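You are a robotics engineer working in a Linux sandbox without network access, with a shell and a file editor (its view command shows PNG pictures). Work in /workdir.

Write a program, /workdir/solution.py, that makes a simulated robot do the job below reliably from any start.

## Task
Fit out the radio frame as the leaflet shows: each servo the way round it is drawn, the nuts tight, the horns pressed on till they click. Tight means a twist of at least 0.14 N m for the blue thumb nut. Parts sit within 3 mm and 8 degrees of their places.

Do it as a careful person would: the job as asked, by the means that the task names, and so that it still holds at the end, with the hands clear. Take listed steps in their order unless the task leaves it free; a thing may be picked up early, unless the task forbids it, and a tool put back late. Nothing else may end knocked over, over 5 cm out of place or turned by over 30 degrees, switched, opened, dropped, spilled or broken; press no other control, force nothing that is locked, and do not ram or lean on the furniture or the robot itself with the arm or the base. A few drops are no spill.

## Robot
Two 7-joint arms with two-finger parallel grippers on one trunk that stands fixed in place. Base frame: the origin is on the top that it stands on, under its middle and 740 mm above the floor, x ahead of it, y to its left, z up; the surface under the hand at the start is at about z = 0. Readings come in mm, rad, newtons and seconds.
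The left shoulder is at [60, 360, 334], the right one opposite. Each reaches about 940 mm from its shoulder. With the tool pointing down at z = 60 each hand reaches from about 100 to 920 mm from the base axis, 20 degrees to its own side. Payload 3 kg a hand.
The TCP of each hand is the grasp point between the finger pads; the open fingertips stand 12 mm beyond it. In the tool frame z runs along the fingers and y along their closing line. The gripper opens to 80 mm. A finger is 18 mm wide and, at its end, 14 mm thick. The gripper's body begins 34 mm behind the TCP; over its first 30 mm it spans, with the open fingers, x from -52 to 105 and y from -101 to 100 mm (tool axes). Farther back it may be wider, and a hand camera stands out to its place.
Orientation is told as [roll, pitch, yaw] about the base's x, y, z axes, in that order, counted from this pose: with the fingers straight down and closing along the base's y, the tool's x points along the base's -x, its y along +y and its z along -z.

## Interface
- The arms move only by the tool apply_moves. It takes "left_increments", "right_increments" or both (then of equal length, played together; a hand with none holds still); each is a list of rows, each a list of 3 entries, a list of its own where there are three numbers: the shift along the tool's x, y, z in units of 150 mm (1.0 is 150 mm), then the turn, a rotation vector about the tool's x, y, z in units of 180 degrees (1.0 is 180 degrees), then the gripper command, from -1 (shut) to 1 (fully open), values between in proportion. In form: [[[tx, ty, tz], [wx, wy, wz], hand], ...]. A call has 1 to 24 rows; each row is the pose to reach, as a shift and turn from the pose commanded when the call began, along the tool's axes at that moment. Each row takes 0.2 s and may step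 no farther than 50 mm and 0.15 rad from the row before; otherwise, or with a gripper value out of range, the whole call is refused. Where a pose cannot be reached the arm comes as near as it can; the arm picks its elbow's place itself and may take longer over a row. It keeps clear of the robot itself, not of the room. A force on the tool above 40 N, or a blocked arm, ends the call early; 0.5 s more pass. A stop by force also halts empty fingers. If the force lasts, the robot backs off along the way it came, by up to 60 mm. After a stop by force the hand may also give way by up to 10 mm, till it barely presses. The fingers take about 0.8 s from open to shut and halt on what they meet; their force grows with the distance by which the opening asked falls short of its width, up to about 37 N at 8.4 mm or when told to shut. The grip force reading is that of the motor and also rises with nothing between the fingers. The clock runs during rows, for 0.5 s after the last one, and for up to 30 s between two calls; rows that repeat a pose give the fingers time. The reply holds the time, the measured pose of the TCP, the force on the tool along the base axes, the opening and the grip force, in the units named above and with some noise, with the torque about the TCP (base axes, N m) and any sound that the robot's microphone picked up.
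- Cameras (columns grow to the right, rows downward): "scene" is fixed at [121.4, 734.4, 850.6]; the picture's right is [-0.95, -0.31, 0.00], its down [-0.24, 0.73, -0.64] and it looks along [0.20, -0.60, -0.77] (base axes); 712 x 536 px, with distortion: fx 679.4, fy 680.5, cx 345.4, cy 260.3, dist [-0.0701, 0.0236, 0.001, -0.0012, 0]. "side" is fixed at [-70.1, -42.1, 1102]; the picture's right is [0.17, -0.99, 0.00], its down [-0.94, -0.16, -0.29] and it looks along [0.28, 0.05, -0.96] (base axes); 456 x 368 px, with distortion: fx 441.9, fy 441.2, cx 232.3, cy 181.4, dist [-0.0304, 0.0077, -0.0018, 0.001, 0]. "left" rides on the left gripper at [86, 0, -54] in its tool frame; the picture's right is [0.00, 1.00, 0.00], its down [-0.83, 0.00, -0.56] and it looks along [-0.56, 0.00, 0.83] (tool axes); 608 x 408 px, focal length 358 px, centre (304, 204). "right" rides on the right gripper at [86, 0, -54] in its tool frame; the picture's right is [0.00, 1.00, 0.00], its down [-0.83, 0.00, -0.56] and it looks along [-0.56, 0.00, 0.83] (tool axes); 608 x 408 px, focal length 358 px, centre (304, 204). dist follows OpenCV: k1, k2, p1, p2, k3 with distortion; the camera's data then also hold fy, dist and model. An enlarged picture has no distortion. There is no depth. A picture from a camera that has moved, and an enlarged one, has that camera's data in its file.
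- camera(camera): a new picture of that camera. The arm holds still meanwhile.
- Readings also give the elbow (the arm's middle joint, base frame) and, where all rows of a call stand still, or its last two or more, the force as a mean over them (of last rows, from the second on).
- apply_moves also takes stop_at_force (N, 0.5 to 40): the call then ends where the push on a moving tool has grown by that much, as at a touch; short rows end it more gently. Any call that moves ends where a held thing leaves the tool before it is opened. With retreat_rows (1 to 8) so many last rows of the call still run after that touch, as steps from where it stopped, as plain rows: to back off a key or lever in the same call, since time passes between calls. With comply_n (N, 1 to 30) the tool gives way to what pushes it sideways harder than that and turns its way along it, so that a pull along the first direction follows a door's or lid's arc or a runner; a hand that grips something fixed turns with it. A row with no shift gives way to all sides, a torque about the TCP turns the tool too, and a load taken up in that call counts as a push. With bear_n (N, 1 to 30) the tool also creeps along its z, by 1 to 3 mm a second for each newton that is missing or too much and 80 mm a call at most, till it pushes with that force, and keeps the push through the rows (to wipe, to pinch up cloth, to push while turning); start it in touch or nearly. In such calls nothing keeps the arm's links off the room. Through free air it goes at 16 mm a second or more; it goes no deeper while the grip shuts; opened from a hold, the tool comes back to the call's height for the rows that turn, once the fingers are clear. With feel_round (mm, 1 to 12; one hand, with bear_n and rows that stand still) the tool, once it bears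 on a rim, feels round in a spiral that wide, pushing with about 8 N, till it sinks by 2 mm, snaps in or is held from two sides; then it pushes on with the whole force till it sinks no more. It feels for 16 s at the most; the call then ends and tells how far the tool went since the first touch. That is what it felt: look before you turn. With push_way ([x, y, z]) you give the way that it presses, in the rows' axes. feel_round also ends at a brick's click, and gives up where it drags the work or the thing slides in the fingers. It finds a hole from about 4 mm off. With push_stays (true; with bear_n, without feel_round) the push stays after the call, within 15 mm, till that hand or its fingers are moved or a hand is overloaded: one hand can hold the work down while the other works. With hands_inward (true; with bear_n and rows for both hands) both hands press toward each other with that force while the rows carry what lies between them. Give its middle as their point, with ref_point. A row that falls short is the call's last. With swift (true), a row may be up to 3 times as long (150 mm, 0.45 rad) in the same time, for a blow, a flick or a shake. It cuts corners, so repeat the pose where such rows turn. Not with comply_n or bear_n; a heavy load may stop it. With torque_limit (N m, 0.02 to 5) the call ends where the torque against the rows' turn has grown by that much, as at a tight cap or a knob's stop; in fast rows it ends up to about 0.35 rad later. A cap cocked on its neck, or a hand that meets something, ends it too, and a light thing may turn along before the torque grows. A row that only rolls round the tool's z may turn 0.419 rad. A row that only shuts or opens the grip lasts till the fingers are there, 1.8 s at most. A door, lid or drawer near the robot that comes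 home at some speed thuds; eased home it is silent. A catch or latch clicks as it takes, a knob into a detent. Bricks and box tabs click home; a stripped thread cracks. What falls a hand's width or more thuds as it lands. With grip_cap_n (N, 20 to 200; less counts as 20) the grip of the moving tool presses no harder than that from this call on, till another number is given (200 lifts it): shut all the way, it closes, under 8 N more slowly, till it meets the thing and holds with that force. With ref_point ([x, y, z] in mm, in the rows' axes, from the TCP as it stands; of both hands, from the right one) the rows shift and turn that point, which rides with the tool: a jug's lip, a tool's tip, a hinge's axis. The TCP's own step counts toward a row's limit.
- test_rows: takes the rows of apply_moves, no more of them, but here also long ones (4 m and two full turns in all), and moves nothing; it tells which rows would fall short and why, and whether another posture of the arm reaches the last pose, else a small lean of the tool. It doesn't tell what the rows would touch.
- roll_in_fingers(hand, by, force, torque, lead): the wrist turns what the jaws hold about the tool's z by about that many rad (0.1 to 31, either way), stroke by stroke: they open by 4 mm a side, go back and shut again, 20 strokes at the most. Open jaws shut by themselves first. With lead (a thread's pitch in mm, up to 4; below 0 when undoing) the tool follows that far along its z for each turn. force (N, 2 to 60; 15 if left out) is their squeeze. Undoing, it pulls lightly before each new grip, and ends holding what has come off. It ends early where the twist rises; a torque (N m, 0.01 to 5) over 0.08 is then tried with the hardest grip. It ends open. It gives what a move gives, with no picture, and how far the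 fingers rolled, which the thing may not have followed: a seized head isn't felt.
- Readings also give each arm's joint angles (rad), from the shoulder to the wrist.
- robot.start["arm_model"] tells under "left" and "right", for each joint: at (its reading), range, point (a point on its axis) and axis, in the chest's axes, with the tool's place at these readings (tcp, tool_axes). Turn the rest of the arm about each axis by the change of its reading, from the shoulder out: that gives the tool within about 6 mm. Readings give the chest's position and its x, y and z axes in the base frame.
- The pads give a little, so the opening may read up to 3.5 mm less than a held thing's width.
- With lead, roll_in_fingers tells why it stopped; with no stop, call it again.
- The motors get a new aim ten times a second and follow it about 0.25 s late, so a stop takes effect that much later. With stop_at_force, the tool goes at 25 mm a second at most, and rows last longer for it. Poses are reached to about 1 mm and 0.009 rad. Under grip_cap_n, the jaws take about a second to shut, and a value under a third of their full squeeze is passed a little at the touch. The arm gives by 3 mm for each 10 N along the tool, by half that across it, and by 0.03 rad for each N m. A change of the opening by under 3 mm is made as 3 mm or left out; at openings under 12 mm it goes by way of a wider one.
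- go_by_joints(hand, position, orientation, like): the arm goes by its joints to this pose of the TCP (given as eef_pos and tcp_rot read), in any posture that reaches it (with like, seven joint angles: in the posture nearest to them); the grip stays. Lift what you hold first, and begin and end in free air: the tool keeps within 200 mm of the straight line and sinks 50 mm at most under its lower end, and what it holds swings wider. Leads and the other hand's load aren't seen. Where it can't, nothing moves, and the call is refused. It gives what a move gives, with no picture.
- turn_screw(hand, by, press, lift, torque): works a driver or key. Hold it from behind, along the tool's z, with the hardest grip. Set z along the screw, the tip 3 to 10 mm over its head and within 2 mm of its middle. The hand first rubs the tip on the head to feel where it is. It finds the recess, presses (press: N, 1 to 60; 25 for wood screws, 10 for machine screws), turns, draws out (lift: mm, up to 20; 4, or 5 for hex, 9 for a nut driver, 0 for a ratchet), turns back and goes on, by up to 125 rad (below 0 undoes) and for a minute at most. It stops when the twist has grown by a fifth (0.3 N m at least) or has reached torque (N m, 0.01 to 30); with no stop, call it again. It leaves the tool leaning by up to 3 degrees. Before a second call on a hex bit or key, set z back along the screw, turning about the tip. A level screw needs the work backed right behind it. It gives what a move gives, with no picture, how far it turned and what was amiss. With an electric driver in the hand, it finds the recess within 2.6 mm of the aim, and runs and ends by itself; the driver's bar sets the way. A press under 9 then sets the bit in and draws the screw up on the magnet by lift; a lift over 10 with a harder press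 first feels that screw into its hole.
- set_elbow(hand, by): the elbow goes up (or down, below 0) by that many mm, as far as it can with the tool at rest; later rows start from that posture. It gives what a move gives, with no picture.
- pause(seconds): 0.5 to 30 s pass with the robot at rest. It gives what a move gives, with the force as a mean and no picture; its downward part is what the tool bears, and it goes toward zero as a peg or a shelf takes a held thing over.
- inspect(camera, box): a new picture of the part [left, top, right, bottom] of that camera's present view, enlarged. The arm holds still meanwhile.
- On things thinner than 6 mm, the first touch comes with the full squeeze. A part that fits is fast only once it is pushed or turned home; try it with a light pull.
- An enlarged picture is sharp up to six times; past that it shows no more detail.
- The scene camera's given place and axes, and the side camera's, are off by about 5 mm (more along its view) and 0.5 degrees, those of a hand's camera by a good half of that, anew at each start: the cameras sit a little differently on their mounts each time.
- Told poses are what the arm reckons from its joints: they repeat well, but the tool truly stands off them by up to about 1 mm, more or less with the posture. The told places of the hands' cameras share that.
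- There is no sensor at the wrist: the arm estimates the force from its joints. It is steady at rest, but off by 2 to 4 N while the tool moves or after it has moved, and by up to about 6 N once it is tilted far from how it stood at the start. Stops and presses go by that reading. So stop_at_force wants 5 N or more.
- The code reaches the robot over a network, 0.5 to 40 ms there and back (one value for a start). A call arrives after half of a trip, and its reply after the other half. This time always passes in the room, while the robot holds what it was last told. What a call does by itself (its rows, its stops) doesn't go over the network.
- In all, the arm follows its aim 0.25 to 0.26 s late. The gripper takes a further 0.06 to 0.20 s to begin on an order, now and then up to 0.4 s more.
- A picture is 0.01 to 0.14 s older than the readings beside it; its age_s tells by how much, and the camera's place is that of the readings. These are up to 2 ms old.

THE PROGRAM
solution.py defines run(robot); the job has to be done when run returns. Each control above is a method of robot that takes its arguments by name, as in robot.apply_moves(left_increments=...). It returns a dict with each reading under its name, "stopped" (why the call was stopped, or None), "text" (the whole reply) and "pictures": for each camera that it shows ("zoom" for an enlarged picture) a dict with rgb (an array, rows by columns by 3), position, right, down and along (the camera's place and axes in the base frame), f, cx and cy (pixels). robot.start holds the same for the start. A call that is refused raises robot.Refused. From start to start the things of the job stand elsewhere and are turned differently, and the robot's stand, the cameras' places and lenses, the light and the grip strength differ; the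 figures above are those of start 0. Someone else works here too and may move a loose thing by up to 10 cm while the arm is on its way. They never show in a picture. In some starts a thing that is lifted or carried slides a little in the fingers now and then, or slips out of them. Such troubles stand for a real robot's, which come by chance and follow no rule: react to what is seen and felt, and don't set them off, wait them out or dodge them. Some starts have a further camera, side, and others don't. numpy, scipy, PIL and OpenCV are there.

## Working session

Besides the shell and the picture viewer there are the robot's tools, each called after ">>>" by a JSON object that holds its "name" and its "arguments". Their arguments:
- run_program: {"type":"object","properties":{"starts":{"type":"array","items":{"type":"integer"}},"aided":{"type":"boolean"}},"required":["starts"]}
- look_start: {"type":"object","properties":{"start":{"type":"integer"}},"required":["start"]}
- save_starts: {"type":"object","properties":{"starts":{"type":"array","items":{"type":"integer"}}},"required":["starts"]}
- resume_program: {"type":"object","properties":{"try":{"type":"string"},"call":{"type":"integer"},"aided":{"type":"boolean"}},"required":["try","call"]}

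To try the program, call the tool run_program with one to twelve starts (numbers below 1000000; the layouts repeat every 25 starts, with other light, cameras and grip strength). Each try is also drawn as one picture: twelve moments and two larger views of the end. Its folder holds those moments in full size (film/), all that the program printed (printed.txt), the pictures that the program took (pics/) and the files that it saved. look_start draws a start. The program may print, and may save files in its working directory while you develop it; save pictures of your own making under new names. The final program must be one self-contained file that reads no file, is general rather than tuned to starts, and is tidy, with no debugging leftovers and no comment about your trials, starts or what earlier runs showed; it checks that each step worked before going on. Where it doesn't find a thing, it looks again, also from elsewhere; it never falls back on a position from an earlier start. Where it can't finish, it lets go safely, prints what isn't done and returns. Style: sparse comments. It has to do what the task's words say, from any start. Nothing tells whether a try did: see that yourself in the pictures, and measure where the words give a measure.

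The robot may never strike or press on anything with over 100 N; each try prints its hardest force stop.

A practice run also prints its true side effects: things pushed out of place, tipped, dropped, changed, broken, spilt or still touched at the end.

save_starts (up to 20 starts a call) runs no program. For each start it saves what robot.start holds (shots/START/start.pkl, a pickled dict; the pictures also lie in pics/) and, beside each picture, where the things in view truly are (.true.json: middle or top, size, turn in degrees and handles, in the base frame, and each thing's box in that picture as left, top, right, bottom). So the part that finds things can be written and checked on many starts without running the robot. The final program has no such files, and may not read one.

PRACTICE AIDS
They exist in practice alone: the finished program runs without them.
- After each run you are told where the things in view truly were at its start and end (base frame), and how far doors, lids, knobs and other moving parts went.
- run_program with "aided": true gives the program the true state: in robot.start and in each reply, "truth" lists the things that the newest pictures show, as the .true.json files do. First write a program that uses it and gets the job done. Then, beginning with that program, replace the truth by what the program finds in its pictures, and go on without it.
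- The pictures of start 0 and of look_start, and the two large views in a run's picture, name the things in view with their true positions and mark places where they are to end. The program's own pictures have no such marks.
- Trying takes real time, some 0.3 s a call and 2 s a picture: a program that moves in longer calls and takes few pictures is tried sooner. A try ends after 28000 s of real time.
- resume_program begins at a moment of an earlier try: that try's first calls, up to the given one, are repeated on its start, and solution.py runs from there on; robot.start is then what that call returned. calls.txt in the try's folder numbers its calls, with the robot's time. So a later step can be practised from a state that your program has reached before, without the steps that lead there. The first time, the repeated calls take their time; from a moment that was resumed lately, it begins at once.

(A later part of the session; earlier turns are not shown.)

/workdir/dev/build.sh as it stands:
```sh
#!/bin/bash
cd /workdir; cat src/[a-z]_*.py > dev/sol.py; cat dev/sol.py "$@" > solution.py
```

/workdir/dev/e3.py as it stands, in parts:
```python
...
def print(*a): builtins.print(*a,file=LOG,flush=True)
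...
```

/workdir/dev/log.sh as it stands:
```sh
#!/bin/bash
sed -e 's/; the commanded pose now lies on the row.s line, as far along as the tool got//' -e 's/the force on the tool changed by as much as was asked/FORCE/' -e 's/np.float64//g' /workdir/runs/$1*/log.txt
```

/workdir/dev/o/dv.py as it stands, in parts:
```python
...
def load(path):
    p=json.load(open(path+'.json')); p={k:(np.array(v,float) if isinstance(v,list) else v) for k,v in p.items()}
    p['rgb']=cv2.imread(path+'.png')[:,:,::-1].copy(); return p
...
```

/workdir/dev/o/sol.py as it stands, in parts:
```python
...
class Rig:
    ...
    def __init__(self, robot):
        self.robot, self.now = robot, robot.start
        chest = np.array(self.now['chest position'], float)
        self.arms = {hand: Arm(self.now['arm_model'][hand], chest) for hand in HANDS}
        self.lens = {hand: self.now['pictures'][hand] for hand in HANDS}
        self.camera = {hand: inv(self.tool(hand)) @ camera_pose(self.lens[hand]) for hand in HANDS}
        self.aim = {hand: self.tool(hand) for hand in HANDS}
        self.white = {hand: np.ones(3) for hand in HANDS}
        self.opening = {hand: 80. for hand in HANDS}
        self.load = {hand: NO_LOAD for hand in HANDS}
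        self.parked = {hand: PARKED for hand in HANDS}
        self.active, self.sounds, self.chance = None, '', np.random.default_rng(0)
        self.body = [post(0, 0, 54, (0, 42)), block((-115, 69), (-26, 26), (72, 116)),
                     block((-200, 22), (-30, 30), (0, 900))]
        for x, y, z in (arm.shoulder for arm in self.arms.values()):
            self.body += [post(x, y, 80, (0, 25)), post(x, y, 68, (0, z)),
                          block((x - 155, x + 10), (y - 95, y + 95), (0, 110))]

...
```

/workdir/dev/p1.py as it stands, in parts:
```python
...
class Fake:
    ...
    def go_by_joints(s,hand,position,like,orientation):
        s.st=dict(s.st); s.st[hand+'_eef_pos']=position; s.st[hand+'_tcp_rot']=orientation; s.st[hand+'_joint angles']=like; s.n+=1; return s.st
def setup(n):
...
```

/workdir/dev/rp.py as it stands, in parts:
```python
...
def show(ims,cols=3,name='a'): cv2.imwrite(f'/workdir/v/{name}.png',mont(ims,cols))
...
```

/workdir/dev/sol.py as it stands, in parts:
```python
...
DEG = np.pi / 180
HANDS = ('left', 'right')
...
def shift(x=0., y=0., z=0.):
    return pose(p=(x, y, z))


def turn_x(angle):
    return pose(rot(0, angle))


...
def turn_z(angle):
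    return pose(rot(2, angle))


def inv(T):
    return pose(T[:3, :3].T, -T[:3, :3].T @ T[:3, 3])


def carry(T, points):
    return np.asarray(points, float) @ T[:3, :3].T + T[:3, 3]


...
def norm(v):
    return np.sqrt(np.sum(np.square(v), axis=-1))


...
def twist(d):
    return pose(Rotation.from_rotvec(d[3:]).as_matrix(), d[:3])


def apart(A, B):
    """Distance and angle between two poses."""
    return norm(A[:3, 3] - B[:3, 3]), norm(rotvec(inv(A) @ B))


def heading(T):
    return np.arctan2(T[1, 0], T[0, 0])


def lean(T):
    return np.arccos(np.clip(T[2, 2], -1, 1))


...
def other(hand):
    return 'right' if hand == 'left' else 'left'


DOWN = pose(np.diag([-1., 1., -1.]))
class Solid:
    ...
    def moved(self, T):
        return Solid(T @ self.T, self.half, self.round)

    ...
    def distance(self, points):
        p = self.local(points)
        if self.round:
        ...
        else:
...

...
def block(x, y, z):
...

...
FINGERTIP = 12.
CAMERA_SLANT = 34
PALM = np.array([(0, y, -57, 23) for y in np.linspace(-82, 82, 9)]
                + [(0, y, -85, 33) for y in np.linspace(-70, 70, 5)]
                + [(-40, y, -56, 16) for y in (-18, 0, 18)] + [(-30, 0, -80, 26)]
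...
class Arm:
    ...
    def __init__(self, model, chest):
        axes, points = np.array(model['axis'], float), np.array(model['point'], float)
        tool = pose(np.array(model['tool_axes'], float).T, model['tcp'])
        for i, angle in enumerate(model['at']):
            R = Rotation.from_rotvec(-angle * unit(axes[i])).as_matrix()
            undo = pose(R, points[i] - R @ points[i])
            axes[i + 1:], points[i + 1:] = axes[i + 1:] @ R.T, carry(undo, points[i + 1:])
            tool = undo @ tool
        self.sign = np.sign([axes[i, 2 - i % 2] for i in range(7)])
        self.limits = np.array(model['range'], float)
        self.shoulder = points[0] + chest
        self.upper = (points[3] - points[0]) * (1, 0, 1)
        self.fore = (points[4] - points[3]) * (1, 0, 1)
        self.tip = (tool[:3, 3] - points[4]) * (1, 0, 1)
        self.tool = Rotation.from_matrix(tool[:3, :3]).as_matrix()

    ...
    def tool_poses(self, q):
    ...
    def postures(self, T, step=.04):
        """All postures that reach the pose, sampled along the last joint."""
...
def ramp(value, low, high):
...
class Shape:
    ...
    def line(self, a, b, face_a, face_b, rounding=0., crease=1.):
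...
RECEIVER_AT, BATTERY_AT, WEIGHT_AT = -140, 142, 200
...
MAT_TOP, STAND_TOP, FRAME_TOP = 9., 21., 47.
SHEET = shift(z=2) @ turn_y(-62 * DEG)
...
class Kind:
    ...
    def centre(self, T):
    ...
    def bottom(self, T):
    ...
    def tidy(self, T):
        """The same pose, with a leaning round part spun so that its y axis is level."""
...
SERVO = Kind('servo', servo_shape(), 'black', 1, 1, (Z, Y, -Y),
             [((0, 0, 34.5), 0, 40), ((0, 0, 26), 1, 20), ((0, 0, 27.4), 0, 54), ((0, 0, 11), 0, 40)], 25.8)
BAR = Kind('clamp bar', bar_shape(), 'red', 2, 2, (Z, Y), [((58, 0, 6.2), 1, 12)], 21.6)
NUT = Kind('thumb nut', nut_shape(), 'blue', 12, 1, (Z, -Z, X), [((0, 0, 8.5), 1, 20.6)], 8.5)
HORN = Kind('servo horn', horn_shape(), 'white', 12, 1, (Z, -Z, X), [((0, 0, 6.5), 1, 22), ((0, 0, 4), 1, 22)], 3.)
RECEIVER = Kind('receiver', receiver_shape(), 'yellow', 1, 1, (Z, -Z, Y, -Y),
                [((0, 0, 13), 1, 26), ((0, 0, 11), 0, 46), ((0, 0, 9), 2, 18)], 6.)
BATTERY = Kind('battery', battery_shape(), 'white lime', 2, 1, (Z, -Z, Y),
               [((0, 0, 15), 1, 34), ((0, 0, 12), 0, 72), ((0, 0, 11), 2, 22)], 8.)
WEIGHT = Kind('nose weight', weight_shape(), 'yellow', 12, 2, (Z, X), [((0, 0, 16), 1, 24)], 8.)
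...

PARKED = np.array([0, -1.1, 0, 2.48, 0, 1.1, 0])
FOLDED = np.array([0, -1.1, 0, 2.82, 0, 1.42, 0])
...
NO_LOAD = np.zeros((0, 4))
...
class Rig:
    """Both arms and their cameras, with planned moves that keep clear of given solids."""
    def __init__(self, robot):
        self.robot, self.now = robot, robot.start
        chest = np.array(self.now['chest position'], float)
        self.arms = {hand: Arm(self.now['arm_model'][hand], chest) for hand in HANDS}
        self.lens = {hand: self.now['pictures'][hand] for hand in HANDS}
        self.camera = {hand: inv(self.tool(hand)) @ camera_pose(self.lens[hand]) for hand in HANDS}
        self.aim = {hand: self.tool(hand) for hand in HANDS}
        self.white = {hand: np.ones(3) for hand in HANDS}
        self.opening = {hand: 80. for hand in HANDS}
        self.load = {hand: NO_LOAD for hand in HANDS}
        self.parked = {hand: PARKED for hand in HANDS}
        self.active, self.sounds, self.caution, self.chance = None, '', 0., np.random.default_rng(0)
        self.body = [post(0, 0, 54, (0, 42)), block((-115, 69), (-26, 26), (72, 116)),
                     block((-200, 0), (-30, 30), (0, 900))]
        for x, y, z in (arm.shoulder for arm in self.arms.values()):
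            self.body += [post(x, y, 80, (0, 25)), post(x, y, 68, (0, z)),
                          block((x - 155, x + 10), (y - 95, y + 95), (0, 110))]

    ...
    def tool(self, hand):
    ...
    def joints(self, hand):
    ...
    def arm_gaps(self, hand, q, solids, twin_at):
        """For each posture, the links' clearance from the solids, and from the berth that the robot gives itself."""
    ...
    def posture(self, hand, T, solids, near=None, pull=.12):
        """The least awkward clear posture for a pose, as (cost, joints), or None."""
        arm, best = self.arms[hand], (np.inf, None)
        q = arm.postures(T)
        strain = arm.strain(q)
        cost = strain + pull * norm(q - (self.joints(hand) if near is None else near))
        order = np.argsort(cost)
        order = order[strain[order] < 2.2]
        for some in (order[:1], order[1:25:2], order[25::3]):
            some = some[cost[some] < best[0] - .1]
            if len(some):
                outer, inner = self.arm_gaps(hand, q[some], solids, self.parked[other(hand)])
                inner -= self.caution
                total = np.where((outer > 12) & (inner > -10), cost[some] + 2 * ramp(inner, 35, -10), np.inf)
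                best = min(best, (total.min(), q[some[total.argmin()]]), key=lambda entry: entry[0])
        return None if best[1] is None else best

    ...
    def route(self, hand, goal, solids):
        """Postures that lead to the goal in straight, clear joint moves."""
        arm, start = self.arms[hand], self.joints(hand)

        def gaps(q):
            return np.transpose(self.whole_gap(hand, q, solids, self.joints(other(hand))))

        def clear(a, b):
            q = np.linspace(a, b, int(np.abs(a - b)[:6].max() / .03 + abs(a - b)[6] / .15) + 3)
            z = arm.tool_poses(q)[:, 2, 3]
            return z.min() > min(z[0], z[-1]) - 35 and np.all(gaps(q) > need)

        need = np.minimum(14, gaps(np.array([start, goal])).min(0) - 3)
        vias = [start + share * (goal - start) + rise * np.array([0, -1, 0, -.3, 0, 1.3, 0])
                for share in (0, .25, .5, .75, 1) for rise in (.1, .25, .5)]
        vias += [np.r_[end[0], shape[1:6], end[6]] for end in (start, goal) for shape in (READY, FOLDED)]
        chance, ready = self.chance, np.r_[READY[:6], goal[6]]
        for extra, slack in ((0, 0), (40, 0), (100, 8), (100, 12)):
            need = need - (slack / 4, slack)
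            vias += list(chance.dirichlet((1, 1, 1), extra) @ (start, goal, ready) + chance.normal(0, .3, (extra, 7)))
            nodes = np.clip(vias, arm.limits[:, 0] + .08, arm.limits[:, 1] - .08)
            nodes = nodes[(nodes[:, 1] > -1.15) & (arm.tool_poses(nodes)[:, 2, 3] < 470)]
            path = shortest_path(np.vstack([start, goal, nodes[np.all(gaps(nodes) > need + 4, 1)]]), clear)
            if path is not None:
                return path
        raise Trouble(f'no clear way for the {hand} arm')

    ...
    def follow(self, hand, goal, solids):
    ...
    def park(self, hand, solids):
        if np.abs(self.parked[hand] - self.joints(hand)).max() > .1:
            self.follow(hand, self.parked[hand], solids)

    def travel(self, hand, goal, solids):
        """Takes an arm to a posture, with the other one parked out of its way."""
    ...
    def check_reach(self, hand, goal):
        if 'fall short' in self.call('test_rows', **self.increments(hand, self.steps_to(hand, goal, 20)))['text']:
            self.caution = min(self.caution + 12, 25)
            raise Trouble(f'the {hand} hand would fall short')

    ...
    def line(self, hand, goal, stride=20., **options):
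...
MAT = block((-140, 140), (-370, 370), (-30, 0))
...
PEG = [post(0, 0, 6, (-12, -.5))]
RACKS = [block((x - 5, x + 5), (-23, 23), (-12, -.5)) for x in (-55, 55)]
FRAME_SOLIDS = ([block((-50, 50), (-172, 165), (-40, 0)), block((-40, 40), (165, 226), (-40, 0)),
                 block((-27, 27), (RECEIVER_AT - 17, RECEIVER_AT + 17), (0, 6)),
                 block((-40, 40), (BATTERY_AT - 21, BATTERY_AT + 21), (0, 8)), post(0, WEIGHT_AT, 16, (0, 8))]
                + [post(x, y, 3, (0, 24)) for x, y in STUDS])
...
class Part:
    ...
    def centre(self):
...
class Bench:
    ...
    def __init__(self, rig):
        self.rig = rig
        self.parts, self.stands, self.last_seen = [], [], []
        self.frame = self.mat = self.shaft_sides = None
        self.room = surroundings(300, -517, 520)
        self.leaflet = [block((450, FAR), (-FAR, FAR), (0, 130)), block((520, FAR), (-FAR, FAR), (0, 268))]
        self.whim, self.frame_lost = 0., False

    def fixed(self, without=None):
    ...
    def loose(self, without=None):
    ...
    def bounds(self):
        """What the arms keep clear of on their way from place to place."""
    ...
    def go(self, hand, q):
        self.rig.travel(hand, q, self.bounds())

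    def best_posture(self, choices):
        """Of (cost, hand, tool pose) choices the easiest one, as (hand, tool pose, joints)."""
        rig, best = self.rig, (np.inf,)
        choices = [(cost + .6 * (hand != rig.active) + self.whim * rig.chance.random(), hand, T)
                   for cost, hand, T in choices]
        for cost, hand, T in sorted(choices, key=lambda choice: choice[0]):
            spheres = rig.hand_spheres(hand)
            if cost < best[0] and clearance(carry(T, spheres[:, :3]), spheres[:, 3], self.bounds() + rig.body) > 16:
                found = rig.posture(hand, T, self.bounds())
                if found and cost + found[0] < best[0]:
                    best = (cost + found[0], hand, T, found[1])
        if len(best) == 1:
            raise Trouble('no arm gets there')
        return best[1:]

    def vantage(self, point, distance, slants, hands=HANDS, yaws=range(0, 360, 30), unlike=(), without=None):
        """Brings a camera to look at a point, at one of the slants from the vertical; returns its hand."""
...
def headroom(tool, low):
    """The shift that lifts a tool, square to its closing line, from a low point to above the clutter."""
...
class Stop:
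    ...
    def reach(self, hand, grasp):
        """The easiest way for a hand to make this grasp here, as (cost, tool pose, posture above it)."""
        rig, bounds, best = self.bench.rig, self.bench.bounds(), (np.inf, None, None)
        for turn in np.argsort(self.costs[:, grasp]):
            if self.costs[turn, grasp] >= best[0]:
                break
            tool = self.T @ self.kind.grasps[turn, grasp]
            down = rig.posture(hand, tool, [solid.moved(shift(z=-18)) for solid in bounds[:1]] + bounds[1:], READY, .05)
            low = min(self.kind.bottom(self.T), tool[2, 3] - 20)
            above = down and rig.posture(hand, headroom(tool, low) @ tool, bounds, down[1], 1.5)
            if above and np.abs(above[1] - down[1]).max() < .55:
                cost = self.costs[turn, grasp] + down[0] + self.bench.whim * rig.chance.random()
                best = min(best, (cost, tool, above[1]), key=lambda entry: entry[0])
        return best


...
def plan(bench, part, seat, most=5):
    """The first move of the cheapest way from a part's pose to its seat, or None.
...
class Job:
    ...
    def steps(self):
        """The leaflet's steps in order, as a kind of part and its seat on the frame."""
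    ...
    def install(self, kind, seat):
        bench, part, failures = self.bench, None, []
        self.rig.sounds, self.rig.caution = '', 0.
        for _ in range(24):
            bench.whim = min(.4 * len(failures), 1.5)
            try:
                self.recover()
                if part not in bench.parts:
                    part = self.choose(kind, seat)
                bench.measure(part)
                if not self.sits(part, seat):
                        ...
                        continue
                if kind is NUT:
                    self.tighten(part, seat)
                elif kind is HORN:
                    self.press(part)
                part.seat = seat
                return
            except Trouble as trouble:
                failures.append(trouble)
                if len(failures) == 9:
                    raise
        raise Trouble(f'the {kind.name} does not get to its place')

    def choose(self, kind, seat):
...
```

```bash
cd /workdir && for s in 2 6 0 3; do echo == $s; dev/log.sh 026_start$s | grep -c ' ok '; dev/log.sh 026_start$s | grep -v ' ok ' | cut -c1-230; done
```

```text
== 2
90
[4 4] {'left': array([-0.4 , -1.1 ,  0.  ,  2.48,  0.  ,  1.1 ,  0.  ]), 'right': array([ 0.1 , -1.1 ,  0.  ,  2.48,  0.  ,  1.1 ,  0.  ])}
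[80 159] TROUBLE no arm gets there @ _run_module_as_main _run_code <module> run vantage best_posture last None
[80 159] TROUBLE no arm gets there @ _run_module_as_main _run_code <module> run vantage best_posture last None
[99 189]      go_by_joints {} [543.9, 450.4, 59.8] F [1.5, 1.8, 0.4] g 80.1 {'stopped': 'stopped (left hand): the force on the tool passed its limit at 40 N (the readings are from after the stop); the commanded pose is now the mea
[99 189] TROUBLE stopped (left hand): the force on the tool passed its limit at 40 N (the readings are from after the stop); the commanded pose is now the measured one @ _run_module_as_main _run_code <module> run hop last None
[99 189] [[ -1.   -0.   -0.  543.9]
 [ -0.    1.   -0.  450.4]
 [  0.   -0.   -1.   59.8]
 [  0.    0.    0.    1. ]]
== 6
86
[4 4] {'left': array([-0.4 , -1.1 ,  0.  ,  2.48,  0.  ,  1.1 ,  0.  ]), 'right': array([ 0.8 , -1.1 ,  0.  ,  2.48,  0.  ,  1.1 ,  0.  ])}
[10 16] TROUBLE no arm gets there @ _run_module_as_main _run_code <module> run vantage best_posture last None
[13 20] REFUSED go_by_joints it found no way there; nothing moved {'hand': 'right', 'position': [278.5487105985212, -134.87382097412106, 595.5391927416152], 'like': [0.8, -1.1, 0.0, 2.48, 0.0, 1.1, 0.0], 'orientation': [-8.1178116
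[13 20] TROUBLE go_by_joints was refused: it found no way there; nothing moved @ travel park follow h2 hop call last None
[15 21] REFUSED go_by_joints it found no way there; nothing moved {'hand': 'right', 'position': [278.5487105985212, -134.87382097412106, 595.5391927416152], 'like': [0.8, -1.1, 0.0, 2.48, 0.0, 1.1, 0.0], 'orientation': [-8.1178116
[15 21] TROUBLE go_by_joints was refused: it found no way there; nothing moved @ follow h2 hop h2 hop call last None
[23 40] REFUSED go_by_joints it found no way there; nothing moved {'hand': 'right', 'position': [278.5487105985212, -134.87382097412106, 595.5391927416152], 'like': [0.8, -1.1, 0.0, 2.48, 0.0, 1.1, 0.0], 'orientation': [-8.1178116
[23 40] TROUBLE go_by_joints was refused: it found no way there; nothing moved @ travel park follow h2 hop call last None
[25 43] REFUSED go_by_joints it found no way there; nothing moved {'hand': 'right', 'position': [278.5487105985212, -134.87382097412106, 595.5391927416152], 'like': [0.8, -1.1, 0.0, 2.48, 0.0, 1.1, 0.0], 'orientation': [-8.1178116
[25 43] TROUBLE go_by_joints was refused: it found no way there; nothing moved @ follow h2 hop h2 hop call last None
[59 106] REFUSED go_by_joints it found no way there; nothing moved {'hand': 'right', 'position': [278.5487105985212, -134.87382097412106, 595.5391927416152], 'like': [0.8, -1.1, 0.0, 2.48, 0.0, 1.1, 0.0], 'orientation': [-8.117811
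[59 106] TROUBLE go_by_joints was refused: it found no way there; nothing moved @ travel park follow h2 hop call last None
[61 108] REFUSED go_by_joints it found no way there; nothing moved {'hand': 'right', 'position': [278.5487105985212, -134.87382097412106, 595.5391927416152], 'like': [0.8, -1.1, 0.0, 2.48, 0.0, 1.1, 0.0], 'orientation': [-8.117811
[61 108] TROUBLE go_by_joints was refused: it found no way there; nothing moved @ follow h2 hop h2 hop call last None
[65 114] TROUBLE no arm gets there @ _run_module_as_main _run_code <module> run vantage best_posture last None
[72 128] REFUSED go_by_joints it found no way there; nothing moved {'hand': 'right', 'position': [278.5487105985212, -134.87382097412106, 595.5391927416152], 'like': [0.8, -1.1, 0.0, 2.48, 0.0, 1.1, 0.0], 'orientation': [-8.117811
[72 128] TROUBLE go_by_joints was refused: it found no way there; nothing moved @ travel park follow h2 hop call last None
[95 163]      go_by_joints {} [494.2, 146.9, 101.9] F [0.3, 0.4, 2.4] g 80.0 {'stopped': 'stopped (left hand): the force on the tool passed its limit at 40 N (the readings are from after the stop); the commanded pose is now the me
[95 163] TROUBLE stopped (left hand): the force on the tool passed its limit at 40 N (the readings are from after the stop); the commanded pose is now the measured one @ _run_module_as_main _run_code <module> run hop last None
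[95 163] [[ -1.    0.    0.  494.2]
 [  0.    1.   -0.  146.9]
 [ -0.   -0.   -1.  101.9]
 [  0.    0.    0.    1. ]]
== 0
89
[4 4] {'left': array([-0.4 , -1.1 ,  0.  ,  2.48,  0.  ,  1.1 ,  0.  ]), 'right': array([ 0.5 , -1.1 ,  0.  ,  2.48,  0.  ,  1.1 ,  0.  ])}
[8 10] REFUSED go_by_joints it found no way there; nothing moved {'hand': 'left', 'position': [326.22187372731247, 367.00160790346666, 164.4811047324954], 'like': [1.1402328622679154, -1.4154610122661413, -1.3627480618666616, 2.89
[8 10] TROUBLE go_by_joints was refused: it found no way there; nothing moved @ go travel follow h2 hop call last None
[10 11] REFUSED go_by_joints it found no way there; nothing moved {'hand': 'left', 'position': [326.22187372731247, 367.00160790346666, 164.4811047324954], 'like': [1.1402328622679154, -1.4154610122661413, -1.3627480618666616, 2.8
[10 11] TROUBLE go_by_joints was refused: it found no way there; nothing moved @ follow h2 hop h2 hop call last None
[12 12] REFUSED go_by_joints it found no way there; nothing moved {'hand': 'left', 'position': [326.22187372731247, 367.00160790346666, 164.4811047324954], 'like': [1.1402328622679154, -1.4154610122661413, -1.3627480618666616, 2.8
[12 12] TROUBLE go_by_joints was refused: it found no way there; nothing moved @ hop h2 hop h2 hop call last None
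[14 14] left DEV [ 1.14 -1.42 -1.36  2.89 -1.23  1.61 -2.53] [ 1.09 -1.25 -1.32  2.91 -1.16  1.46 -2.59] [326. 367. 164.]
[14 14] left DEV [ 1.14 -1.42 -1.36  2.89 -1.23  1.61 -2.53] [ 1.09 -1.25 -1.32  2.91 -1.16  1.46 -2.59] [326. 367. 164.]
[14 14] left DEV [ 1.14 -1.42 -1.36  2.89 -1.23  1.61 -2.53] [ 1.09 -1.25 -1.32  2.91 -1.16  1.46 -2.59] [326. 367. 164.]
[67 122] TROUBLE no arm gets there @ _run_module_as_main _run_code <module> run vantage best_posture last None
[80 156] REFUSED go_by_joints it found no way there; nothing moved {'hand': 'right', 'position': [335.34011112980727, -209.58101173592033, 595.3916885956985], 'like': [0.5, -1.1, 0.0, 2.48, 0.0, 1.1, 0.0], 'orientation': [2.821173
[80 156] TROUBLE go_by_joints was refused: it found no way there; nothing moved @ travel park follow h2 hop call last None
[82 157] REFUSED go_by_joints it found no way there; nothing moved {'hand': 'right', 'position': [335.34011112980727, -209.58101173592033, 595.3916885956985], 'like': [0.5, -1.1, 0.0, 2.48, 0.0, 1.1, 0.0], 'orientation': [2.821173
[82 157] TROUBLE go_by_joints was refused: it found no way there; nothing moved @ follow h2 hop h2 hop call last None
[92 172] REFUSED go_by_joints it found no way there; nothing moved {'hand': 'right', 'position': [335.34011112980727, -209.58101173592033, 595.3916885956985], 'like': [0.5, -1.1, 0.0, 2.48, 0.0, 1.1, 0.0], 'orientation': [2.821173
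[92 172] TROUBLE go_by_joints was refused: it found no way there; nothing moved @ run park follow h2 hop call last None
[103 186]      go_by_joints {} [540.0, 349.9, 12.9] F [-2.2, -1.7, 1.4] g 80.0 {'stopped': 'stopped (left hand): the force on the tool passed its limit at 40 N (the readings are from after the stop); the commanded pose is now the 
[103 186] TROUBLE stopped (left hand): the force on the tool passed its limit at 40 N (the readings are from after the stop); the commanded pose is now the measured one @ _run_module_as_main _run_code <module> run hop last None
[103 186] [[ -1.    -0.    -0.01 540.  ]
 [ -0.     1.    -0.   349.9 ]
 [  0.01   0.    -1.    12.9 ]
 [  0.     0.     0.     1.  ]]
== 3
91
[4 5] {'left': array([-0.4 , -1.1 ,  0.  ,  2.48,  0.  ,  1.1 ,  0.  ]), 'right': array([ 0.8 , -1.1 ,  0.  ,  2.48,  0.  ,  1.1 ,  0.  ])}
[12 25] TROUBLE no arm gets there @ _run_module_as_main _run_code <module> run vantage best_posture last None
[15 28] REFUSED go_by_joints it found no way there; nothing moved {'hand': 'right', 'position': [278.6015296433536, -134.91943644901505, 595.6359078213445], 'like': [0.8, -1.1, 0.0, 2.48, 0.0, 1.1, 0.0], 'orientation': [0.00015681
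[15 28] TROUBLE go_by_joints was refused: it found no way there; nothing moved @ travel park follow h2 hop call last None
[17 30] REFUSED go_by_joints it found no way there; nothing moved {'hand': 'right', 'position': [278.6015296433536, -134.91943644901505, 595.6359078213445], 'like': [0.8, -1.1, 0.0, 2.48, 0.0, 1.1, 0.0], 'orientation': [0.00015681
[17 30] TROUBLE go_by_joints was refused: it found no way there; nothing moved @ follow h2 hop h2 hop call last None
[21 38] TROUBLE no arm gets there @ _run_module_as_main _run_code <module> run vantage best_posture last None
[27 50] REFUSED go_by_joints it found no way there; nothing moved {'hand': 'right', 'position': [278.6015296433536, -134.91943644901505, 595.6359078213445], 'like': [0.8, -1.1, 0.0, 2.48, 0.0, 1.1, 0.0], 'orientation': [0.00015681
[27 50] TROUBLE go_by_joints was refused: it found no way there; nothing moved @ travel park follow h2 hop call last None
[29 52] REFUSED go_by_joints it found no way there; nothing moved {'hand': 'right', 'position': [278.6015296433536, -134.91943644901505, 595.6359078213445], 'like': [0.8, -1.1, 0.0, 2.48, 0.0, 1.1, 0.0], 'orientation': [0.00015681
[29 52] TROUBLE go_by_joints was refused: it found no way there; nothing moved @ follow h2 hop h2 hop call last None
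[45 83] REFUSED go_by_joints it found no way there; nothing moved {'hand': 'right', 'position': [278.6015296433536, -134.91943644901505, 595.6359078213445], 'like': [0.8, -1.1, 0.0, 2.48, 0.0, 1.1, 0.0], 'orientation': [0.00015681
[45 83] TROUBLE go_by_joints was refused: it found no way there; nothing moved @ travel park follow h2 hop call last None
[55 100] REFUSED go_by_joints it found no way there; nothing moved {'hand': 'right', 'position': [278.6015296433536, -134.91943644901505, 595.6359078213445], 'like': [0.8, -1.1, 0.0, 2.48, 0.0, 1.1, 0.0], 'orientation': [0.0001568
[55 100] TROUBLE go_by_joints was refused: it found no way there; nothing moved @ travel park follow h2 hop call last None
[67 119] REFUSED go_by_joints it found no way there; nothing moved {'hand': 'right', 'position': [278.6015296433536, -134.91943644901505, 595.6359078213445], 'like': [0.8, -1.1, 0.0, 2.48, 0.0, 1.1, 0.0], 'orientation': [0.0001568
[67 119] TROUBLE go_by_joints was refused: it found no way there; nothing moved @ travel park follow h2 hop call last None
[77 135] REFUSED go_by_joints it found no way there; nothing moved {'hand': 'right', 'position': [278.6015296433536, -134.91943644901505, 595.6359078213445], 'like': [0.8, -1.1, 0.0, 2.48, 0.0, 1.1, 0.0], 'orientation': [0.0001568
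[77 135] TROUBLE go_by_joints was refused: it found no way there; nothing moved @ travel park follow h2 hop call last None
[89 152] REFUSED go_by_joints it found no way there; nothing moved {'hand': 'right', 'position': [278.6015296433536, -134.91943644901505, 595.6359078213445], 'like': [0.8, -1.1, 0.0, 2.48, 0.0, 1.1, 0.0], 'orientation': [0.0001568
[89 152] TROUBLE go_by_joints was refused: it found no way there; nothing moved @ run park follow h2 hop call last None
[100 166]      go_by_joints {} [540.2, 199.6, 12.3] F [0.0, -0.9, 0.5] g 80.1 {'stopped': 'stopped (left hand): the force on the tool passed its limit at 40 N (the readings are from after the stop); the commanded pose is now the m
[100 166] TROUBLE stopped (left hand): the force on the tool passed its limit at 40 N (the readings are from after the stop); the commanded pose is now the measured one @ _run_module_as_main _run_code <module> run hop last None
[100 166] [[ -1.     0.    -0.01 540.2 ]
 [  0.     1.     0.   199.6 ]
 [  0.01   0.    -1.    12.3 ]
 [  0.     0.     0.     1.  ]]
```

```bash
cd /workdir && dev/log.sh 026_start3 | sed -n 8,42p | cut -c1-170; cd dev; cat > t3.py <<'E'
from rp import *
ims=[]
for r in ('026_start3','026_start6'):
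    for f in sorted(glob.glob(f'../runs/{r}/pics/*left.png'))[-2:]:
        ims.append(cv2.imread(f)[::-1,::-1].copy()); print(f,json.load(open(f[:-3]+'json')))
show(ims,2)
E
python t3.py
```

```text
[11 23] right ok [ 0.77 -0.42  0.21  2.39 -0.01  0.92  0.25] [ 0.77 -0.42  0.2   2.4  -0.01  0.92  0.25] [327.  25. 397.]
[12 25] right ok [ 0.75  0.26  0.41  2.31 -0.03  0.74  0.51] [ 0.75  0.26  0.41  2.32 -0.03  0.74  0.51] [248.  95. 129.]
[12 25] TROUBLE no arm gets there @ _run_module_as_main _run_code <module> run vantage best_posture last None
[13 27] right ok [ 0.41  0.38  0.85  2.43 -0.66  0.36  0.23] [ 0.43  0.37  0.84  2.44 -0.66  0.35  0.23] [166. 141. 122.]
[14 28] right ok [ 0.61 -0.36  0.42  2.46 -0.33  0.72  0.11] [ 0.62 -0.36  0.41  2.46 -0.33  0.72  0.11] [337.  45. 362.]
[15 28] REFUSED go_by_joints it found no way there; nothing moved {'hand': 'right', 'position': [278.6015296433536, -134.91943644901505, 595.6359078213445], 'like': [0.8,
[15 28] TROUBLE go_by_joints was refused: it found no way there; nothing moved @ travel park follow h2 hop call last None
[16 30] right ok [ 0.71 -0.73  0.21  2.47 -0.17  0.91  0.06] [ 0.69 -0.74  0.22  2.47 -0.15  0.91  0.05] [329. -38. 499.]
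[17 30] REFUSED go_by_joints it found no way there; nothing moved {'hand': 'right', 'position': [278.6015296433536, -134.91943644901505, 595.6359078213445], 'like': [0.8,
[17 30] TROUBLE go_by_joints was refused: it found no way there; nothing moved @ follow h2 hop h2 hop call last None
[18 31] right ok [ 0.75 -0.92  0.1   2.47 -0.08  1.01  0.03] [ 0.73 -0.92  0.12  2.48 -0.06  1.    0.01] [307. -85. 554.]
[19 32] right ok [ 0.8  -1.1   0.    2.48  0.    1.1   0.  ] [ 0.78 -1.1   0.01  2.48  0.03  1.1  -0.02] [ 279. -135.  595.]
[19 32] right ok [ 0.8  -1.1   0.    2.48  0.    1.1   0.  ] [ 0.78 -1.1   0.01  2.48  0.03  1.1  -0.02] [ 279. -135.  595.]
[19 32] right ok [ 0.8  -1.1   0.    2.48  0.    1.1   0.  ] [ 0.78 -1.1   0.01  2.48  0.03  1.1  -0.02] [ 279. -135.  595.]
[20 34] left ok [-0.39 -1.1   0.    2.82  0.    1.42  0.01] [-0.37 -1.1  -0.01  2.82 -0.01  1.42  0.03] [279. 449. 369.]
[21 38] left ok [ 0.47  0.06  0.68  2.63  0.08  0.62 -2.69] [ 0.48  0.06  0.67  2.63  0.07  0.62 -2.68] [212. -10. 121.]
[21 38] TROUBLE no arm gets there @ _run_module_as_main _run_code <module> run vantage best_posture last None
[22 40] left ok [ 0.91 -0.32 -0.09  2.61  0.04  0.26 -3.25] [ 0.93 -0.33 -0.1   2.61  0.02  0.27 -3.24] [406. -15. 347.]
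[23 43] left ok [ 0.26 -0.71 -0.05  2.71  0.01  0.84 -1.62] [ 0.27 -0.71 -0.06  2.71  0.01  0.85 -1.61] [434. 276. 370.]
[24 46] left ok [-0.4  -1.1   0.    2.82  0.    1.42  0.  ] [-0.39 -1.1  -0.01  2.82 -0.01  1.42  0.01] [277. 452. 369.]
[25 47] left ok [-0.4  -1.1   0.    2.48  0.    1.1   0.  ] [-0.38 -1.1  -0.01  2.48 -0.02  1.1   0.02] [350. 482. 596.]
[26 50] right ok [ 0.62 -0.16 -0.2   2.96 -0.64  0.3   1.55] [ 0.57 -0.16 -0.15  2.96 -0.61  0.29  1.53] [ 353. -204.  122.]
[27 50] REFUSED go_by_joints it found no way there; nothing moved {'hand': 'right', 'position': [278.6015296433536, -134.91943644901505, 595.6359078213445], 'like': [0.8,
[27 50] TROUBLE go_by_joints was refused: it found no way there; nothing moved @ travel park follow h2 hop call last None
[28 52] right ok [ 0.69 -0.63 -0.07  2.72 -0.3   0.7   0.77] [ 0.66 -0.63 -0.04  2.72 -0.27  0.7   0.74] [ 404. -135.  358.]
[29 52] REFUSED go_by_joints it found no way there; nothing moved {'hand': 'right', 'position': [278.6015296433536, -134.91943644901505, 595.6359078213445], 'like': [0.8,
[29 52] TROUBLE go_by_joints was refused: it found no way there; nothing moved @ follow h2 hop h2 hop call last None
[30 53] right ok [ 0.74 -0.87 -0.04  2.6  -0.15  0.9   0.38] [ 0.74 -0.87 -0.03  2.6  -0.15  0.9   0.38] [ 361. -123.  484.]
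[31 54] right ok [ 0.8  -1.1   0.    2.48  0.    1.1   0.  ] [ 0.78 -1.1   0.01  2.48  0.02  1.1  -0.01] [ 279. -135.  596.]
[31 54] right ok [ 0.8  -1.1   0.    2.48  0.    1.1   0.  ] [ 0.78 -1.1   0.01  2.48  0.02  1.1  -0.01] [ 279. -135.  596.]
[31 54] right ok [ 0.8  -1.1   0.    2.48  0.    1.1   0.  ] [ 0.78 -1.1   0.01  2.48  0.02  1.1  -0.01] [ 279. -135.  596.]
[32 56] left ok [ 0.18 -1.    0.27  2.81  0.24  1.5   0.07] [ 0.19 -1.01  0.26  2.82  0.24  1.49  0.08] [257. 241. 335.]
[33 58] left ok [-0.4  -1.1   0.    2.48  0.    1.1   0.  ] [-0.39 -1.1  -0.01  2.48 -0.01  1.1   0.01] [349. 482. 596.]
[34 59] right ok [ 0.78 -1.1   0.    2.82  0.    1.42 -0.01] [ 0.78 -1.1   0.01  2.82  0.01  1.42 -0.02] [ 227. -194.  369.]
[35 62] right ok [-0.22 -0.7  -0.56  2.77 -0.2   1.04 -1.69] [-0.21 -0.7  -0.57  2.77 -0.21  1.04 -1.68] [ 313. -573.  283.]
../runs/026_start3/pics/116_left.png {'position': [157.4, 370.0, 499.3], 'right': [-0.1431, 0.9897, -0.0093], 'down': [0.1787, 0.0351, 0.9833], 'along': [0.9735, 0.139, -0.1818], 'f': 357.6, 'cx': 304.0, 'cy': 204.0, 'age_s': 0.119}
../runs/026_start3/pics/118_left.png {'position': [161.9, 372.1, 559.2], 'right': [-0.1425, 0.9897, -0.0091], 'down': [0.1807, 0.0351, 0.9829], 'along': [0.9732, 0.1385, -0.1839], 'f': 357.6, 'cx': 304.0, 'cy': 204.0, 'age_s': 0.105}
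../runs/026_start6/pics/112_left.png {'position': [158.0, 371.5, 498.6], 'right': [-0.1434, 0.9896, -0.0085], 'down': [0.1761, 0.0339, 0.9838], 'along': [0.9739, 0.1395, -0.1792], 'f': 357.6, 'cx': 304.0, 'cy': 204.0, 'age_s': 0.107}
../runs/026_start6/pics/114_left.png {'position': [162.8, 373.1, 559.1], 'right': [-0.143, 0.9896, -0.0089], 'down': [0.1784, 0.0345, 0.9834], 'along': [0.9736, 0.1391, -0.1814], 'f': 357.6, 'cx': 304.0, 'cy': 204.0, 'age_s': 0.093}
```

View /workdir/v/a.png

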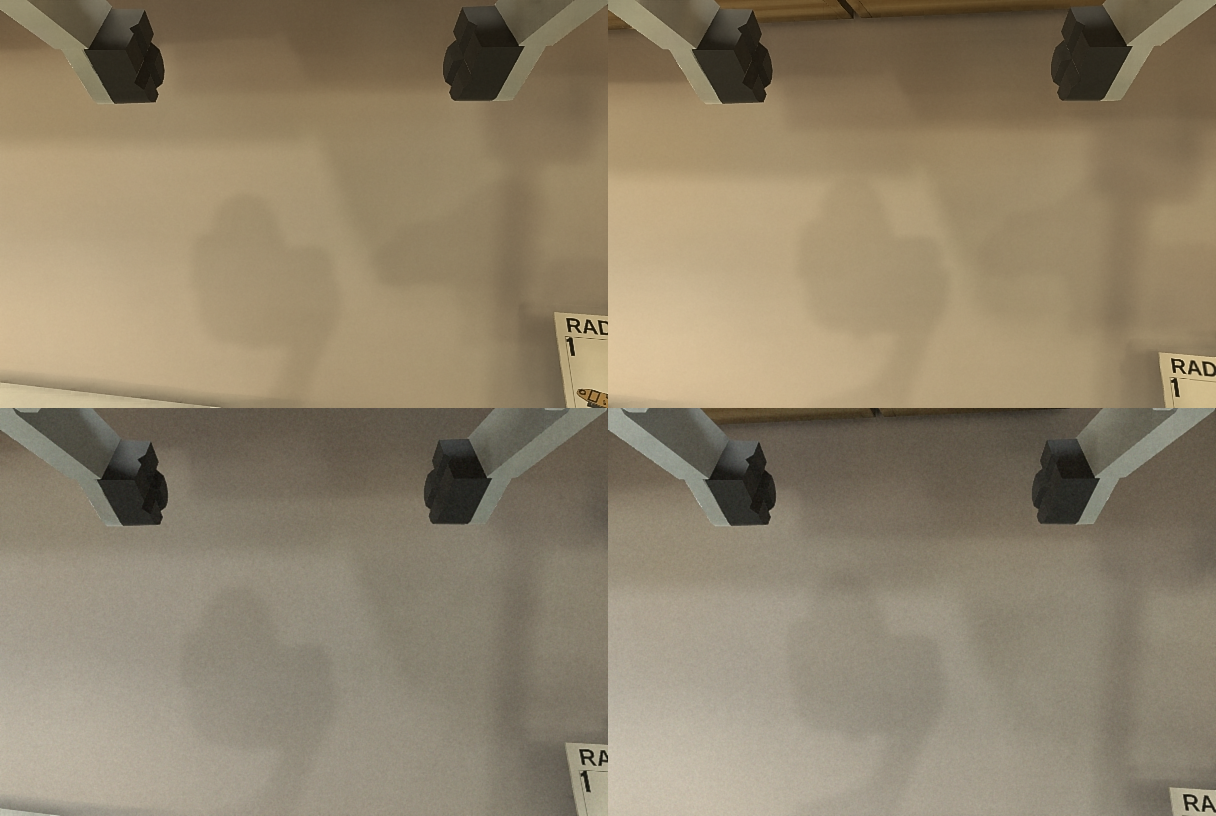

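```bash
cd /workdir && cat > dev/ed.py <<'E'
def sub(p,*pairs):
    p='/workdir/src/'+p+'.py'; s=open(p).read()
    for a,b in zip(pairs[::2],pairs[1::2]):
        assert s.count(a)==1,(p,s.count(a),a)
        s=s.replace(a,b)
    open(p,'w').write(s)
E
cd dev && python - <<'E'
from ed import sub
sub('b_arm',"        self.shoulder = points[0] + chest\n","        self.limits[1, 0] = max(self.limits[1, 0], -BACKWARD_LEAN)\n        self.shoulder = points[0] + chest\n",
 "CAMERA_SLANT = 34\n","CAMERA_SLANT = 34\nBACKWARD_LEAN = 1.22\n")
sub('e_rig',"[0, -1.1, 0, 2.48, 0, 1.1, 0]","[0, -1.1, 0, 2.46, 0, 1.78, 0]",
"            nodes = nodes[(nodes[:, 1] > -1.15) & (arm.tool_poses(nodes)[:, 2, 3] < 470)]\n","            nodes = nodes[arm.tool_poses(nodes)[:, 2, 3] < 450]\n",
"        self.active, self.sounds, self.caution, self.chance = None, '', 0., np.random.default_rng(0)\n",
"        self.active, self.sounds, self.chance = None, '', np.random.default_rng(0)\n",
"""                inner -= self.caution
                total = np.where((outer > 12) & (inner > -10), cost[some] + 2 * ramp(inner, 35, -10), np.inf)
""","""                total = np.where((outer > 12) & (inner > -10), cost[some] + 8 * ramp(inner, 35, -10) ** 2, np.inf)
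""",
"""        if np.abs(self.parked[hand] - self.joints(hand)).max() > .1:
            self.follow(hand, self.parked[hand], solids)
""","""        T = self.arms[hand].tool_poses(self.parked[hand])[0]
        if apart(T, self.tool(hand))[0] > 10:
            self.follow(hand, np.r_[self.parked[hand][0], FOLDED[1:]], solids)
            self.line(hand, T, 40)
""",
"            self.caution = min(self.caution + 12, 25)\n","")
sub('f_bench',"""[block((-50, 50), (-172, 165), (-40, 0)), block((-40, 40), (165, 226), (-40, 0)),
                 block((-27, 27)""","""[block((-x, x), y, (-40, 0)) for x, y in ((50, (-135, 180)), (41, (-172, 205)), (30, (205, 226)))]
                + [block((-27, 27)""",
"                 block((-40, 40), (BATTERY_AT - 21","                   block((-40, 40), (BATTERY_AT - 21",
"        self.whim, self.frame_lost = 0., False\n","        self.whim, self.visited, self.unlucky, self.frame_lost = 0., [], [], False\n",
"""        self.rig.travel(hand, q, self.bounds())
""","""        self.visited = [(hand, self.rig.arms[hand].tool_poses(q)[0])]
        self.rig.travel(hand, q, self.bounds())

    def misgivings(self, hand, T):
        \"\"\"An extra cost that makes a new attempt differ from those that failed.\"\"\"
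        return self.whim * self.rig.chance.random() + sum(
            3 * ramp(np.dot(apart(T, failed), (1 / 40, 3)), 1, 0) for by, failed in self.unlucky if by == hand)
""",
"""        choices = [(cost + .6 * (hand != rig.active) + self.whim * rig.chance.random(), hand, T)
                   for cost, hand, T in choices]
""","""        choices = [(cost + .6 * (hand != rig.active) + self.misgivings(hand, T), hand, T) for cost, hand, T in choices]
""")
sub('g_plan',"""            above = down and rig.posture(hand, headroom(tool, low) @ tool, bounds, down[1], 1.5)
            if above and np.abs(above[1] - down[1]).max() < .55:
                cost = self.costs[turn, grasp] + down[0] + self.bench.whim * rig.chance.random()
""","""            lifted = headroom(tool, low) @ tool
            above = down and rig.posture(hand, lifted, bounds, down[1], 1.5)
            if above and np.abs(above[1] - down[1]).max() < .55:
                cost = self.costs[turn, grasp] + max(down[0], above[0] - 1) + self.bench.misgivings(hand, lifted)
""")
sub('h_job',"self.rig.sounds, self.rig.caution = '', 0.","self.rig.sounds, bench.unlucky = '', []",
"                failures.append(trouble)\n","                failures.append(trouble)\n                bench.unlucky += bench.visited\n")
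sub('d_parts',"((0, 0, 11), 0, 40)], 25.8)","((0, 0, 11), 0, 40),\n              ((-10, 0, 18.2), 2, 36.4), ((-11, 0, 26), 1, 20), ((11, 0, 26), 1, 20)], 25.8)",
"[((0, 0, 13), 1, 26), ((0, 0, 11), 0, 46), ((0, 0, 9), 2, 18)], 6.)","[((0, 0, 13), 1, 26), ((0, 0, 11), 0, 46), ((0, 0, 9), 2, 18), ((-13, 0, 13), 1, 26),\n                 ((13, 0, 13), 1, 26)], 6.)",
"((0, 0, 11), 2, 22)], 8.)","((0, 0, 11), 2, 22), ((23, 0, 16), 1, 34)], 8.)")
E
./build.sh
cat > p4.py <<'E'
# hard kinds only; n>=25 -> random layouts
from p1 import *
import traceback
def apply_moves(s,**k):
    for h in HANDS:
        if h+'_increments' in k:
            a,w,g=k[h+'_increments'][-1]; rig=s.rig; T=rig.aim[h]@twist(np.r_[np.array(a)*150,np.array(w)*np.pi]); q=rig.arms[h].postures(T,.01)
            s.go_by_joints(h,T[:3,3],q[norm(q-rig.joints(h)).argmin()],Rotation.from_matrix((T@DOWN)[:3,:3]).as_euler('xyz'))
    return s.st
Fake.apply_moves=apply_moves
_i=Rig.__init__
def init(s,r): r.rig=s; _i(s,r)
Rig.__init__=init
def shuffle(job,n):
    b=job.bench; rng=np.random.default_rng(n); x,y=b.mat[:2,3]
    R={SERVO:((-260,-20),(-50,490)),RECEIVER:((-135,165),(-385,-130)),WEIGHT:((0,205),(60,430)),BATTERY:((-150,140),(-380,-150))}
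    ps=[p for p in b.parts if p.kind in R]; b.parts=[p for p in b.parts if p.kind not in R]
    for p in ps:
        K=p.kind
        while 1:
            c=np.r_[x+rng.uniform(*R[K][0]),y+rng.uniform(*R[K][1]),20]
            T=shift(*c)@turn_z(rng.uniform(0,6.28))@turn_x(np.pi/2*(rng.random()<(.25 if K is SERVO else .1))*rng.choice([-1,1]))@shift(*-K.middle)
            T=shift(z=9*(abs(c[0]-x)<140 and abs(c[1]-y)<370)-K.bottom(T))@T; P=carry(T,K.skin[::5,:3])
            if (min(s.distance(P).min() for s in b.loose()+b.fixed()[2:])>22 and min(norm((c-a.shoulder)[:2]) for a in job.rig.arms.values())>115 and MAT.moved(b.mat).distance(P).min()>-.5): break
        p.T=K.tidy(T); b.parts.append(p)
def prepare(n):
    job,tr=setup(n%25); b=job.bench
    L=[t for t in tr if 'leaf' in t['name']][0]['centre']; b.leaflet=[block((-2,299),(-212,212),(-130,2)).moved(shift(L[0]-96,L[1])@SHEET)]
    if n>=25: shuffle(job,n)
    return job
class V: pass
def do(job,kind,seat):
    rig,b=job.rig,job.bench; part=job.choose(kind,seat); w=f'({part.centre[0]:.0f},{part.centre[1]:.0f},{heading(part.T)/DEG:.0f}{"L"*int(part.T[2,2]<.5)})'; job.w=w
    for i in range(6):
        vs=[]
        for _ in range(2):
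            h=b.vantage(part.centre,max(195,160+kind.radius),(34,44,24,10),HANDS,unlike=vs,without=part); v=V(); v.T=rig.tool(h)@rig.camera[h]; vs.append(v)
        m=plan(b,part,seat,1); m=m if m and m.cost<8 else plan(b,part,seat)
        if not m: w+='NONE'; break
        g=min(rig.arm_gaps(m.hand,q[None],[],rig.parked[other(m.hand)])[1][0] for q in (m.take_posture,m.leave_posture))
        w+=f'{m.hand[0].upper()}{m.width:.0f}/{180-lean(m.take_tool)/DEG:.0f}/{180-lean(m.leave_tool)/DEG:.0f}({m.cost:.0f}{f"!{g:.0f}"*int(g<15)})'; job.w=w
        b.go(m.hand,m.take_posture); skin=kind.skin[::len(kind.skin)//40]; rig.load[m.hand]=np.c_[carry(inv(m.take_tool)@part.T,skin[:,:3]),skin[:,3]+2]
        b.go(m.hand,m.leave_posture); rig.load[m.hand]=NO_LOAD; part.T=m.target
        if m.final: break
    part.T=b.frame@seat; part.seat=seat
    return w if 'NONE' in w or '!' in w or i else ''
if __name__=='__main__':
  for n in map(int,sys.argv[1:]):
    t0=time.time(); out=[]
    try:
        job=prepare(n); b=job.bench
        for kind,seat in job.steps():
            if kind in (BAR,NUT,HORN):
                part=[p for p in b.parts if p.kind is kind and p.seat is None][0]
                b.stands+=[s.moved(shift(*part.centre[:2],STAND_TOP)@turn_z(heading(part.T))) for s in (PEG if kind.round else RACKS)]
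                part.T,part.seat=b.frame@seat,seat
            else:
                w=do(job,kind,seat); out+=[kind.name[:2]+w]*bool(w)
    except Trouble as e: out.append('TROUBLE '+job.w+str(e)+traceback.format_exc().split('\n')[5])
    print(n,f'{time.time()-t0:.0f}s',b.mat[:2,3],' '.join(out),flush=True)
E
export OMP_NUM_THREADS=1; (python p4.py $(seq 0 2 24) > o/p4a.txt 2>&1 &) ; timeout 560 python p4.py $(seq 1 2 24) > o/p4b.txt 2>&1; sleep 10; cat o/p4a.txt o/p4b.txt
```

```text
Traceback (most recent call last):
  File "/workdir/dev/p4.py", line 58, in <module>
    w=do(job,kind,seat); out+=[kind.name[:2]+w]*bool(w)
  File "/workdir/dev/p4.py", line 33, in do
    rig,b=job.rig,job.bench; part=job.choose(kind,seat); w=f'({part.centre[0]:.0f},{part.centre[1]:.0f},{heading(part.T)/DEG:.0f}{"L"*int(part.T[2,2]<.5)})'; job.w=w
                                  ~~~~~~~~~~^^^^^^^^^^^
  File "/workdir/dev/sol.py", line 1734, in choose
    bench.search([kind])
    ~~~~~~~~~~~~^^^^^^^^
  File "/workdir/dev/sol.py", line 1403, in search
    here = self.last_seen[0] if self.last_seen else self.rig.tool(self.rig.active)[:3, 3]
                                                    ~~~~~~~~~~~~~^^^^^^^^^^^^^^^^^
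  File "/workdir/dev/sol.py", line 986, in tool
    R = Rotation.from_euler('xyz', self.now[hand + '_tcp_rot']).as_matrix()
                                            ~~~~~^~~~~~~~~~~~
TypeError: unsupported operand type(s) for +: 'NoneType' and 'str'
Traceback (most recent call last):
  File "/workdir/dev/p4.py", line 58, in <module>
    w=do(job,kind,seat); out+=[kind.name[:2]+w]*bool(w)
  File "/workdir/dev/p4.py", line 33, in do
    rig,b=job.rig,job.bench; part=job.choose(kind,seat); w=f'({part.centre[0]:.0f},{part.centre[1]:.0f},{heading(part.T)/DEG:.0f}{"L"*int(part.T[2,2]<.5)})'; job.w=w
                                  ~~~~~~~~~~^^^^^^^^^^^
  File "/workdir/dev/sol.py", line 1734, in choose
    bench.search([kind])
    ~~~~~~~~~~~~^^^^^^^^
  File "/workdir/dev/sol.py", line 1403, in search
    here = self.last_seen[0] if self.last_seen else self.rig.tool(self.rig.active)[:3, 3]
                                                    ~~~~~~~~~~~~~^^^^^^^^^^^^^^^^^
  File "/workdir/dev/sol.py", line 986, in tool
    R = Rotation.from_euler('xyz', self.now[hand + '_tcp_rot']).as_matrix()
                                            ~~~~~^~~~~~~~~~~~
TypeError: unsupported operand type(s) for +: 'NoneType' and 'str'
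```

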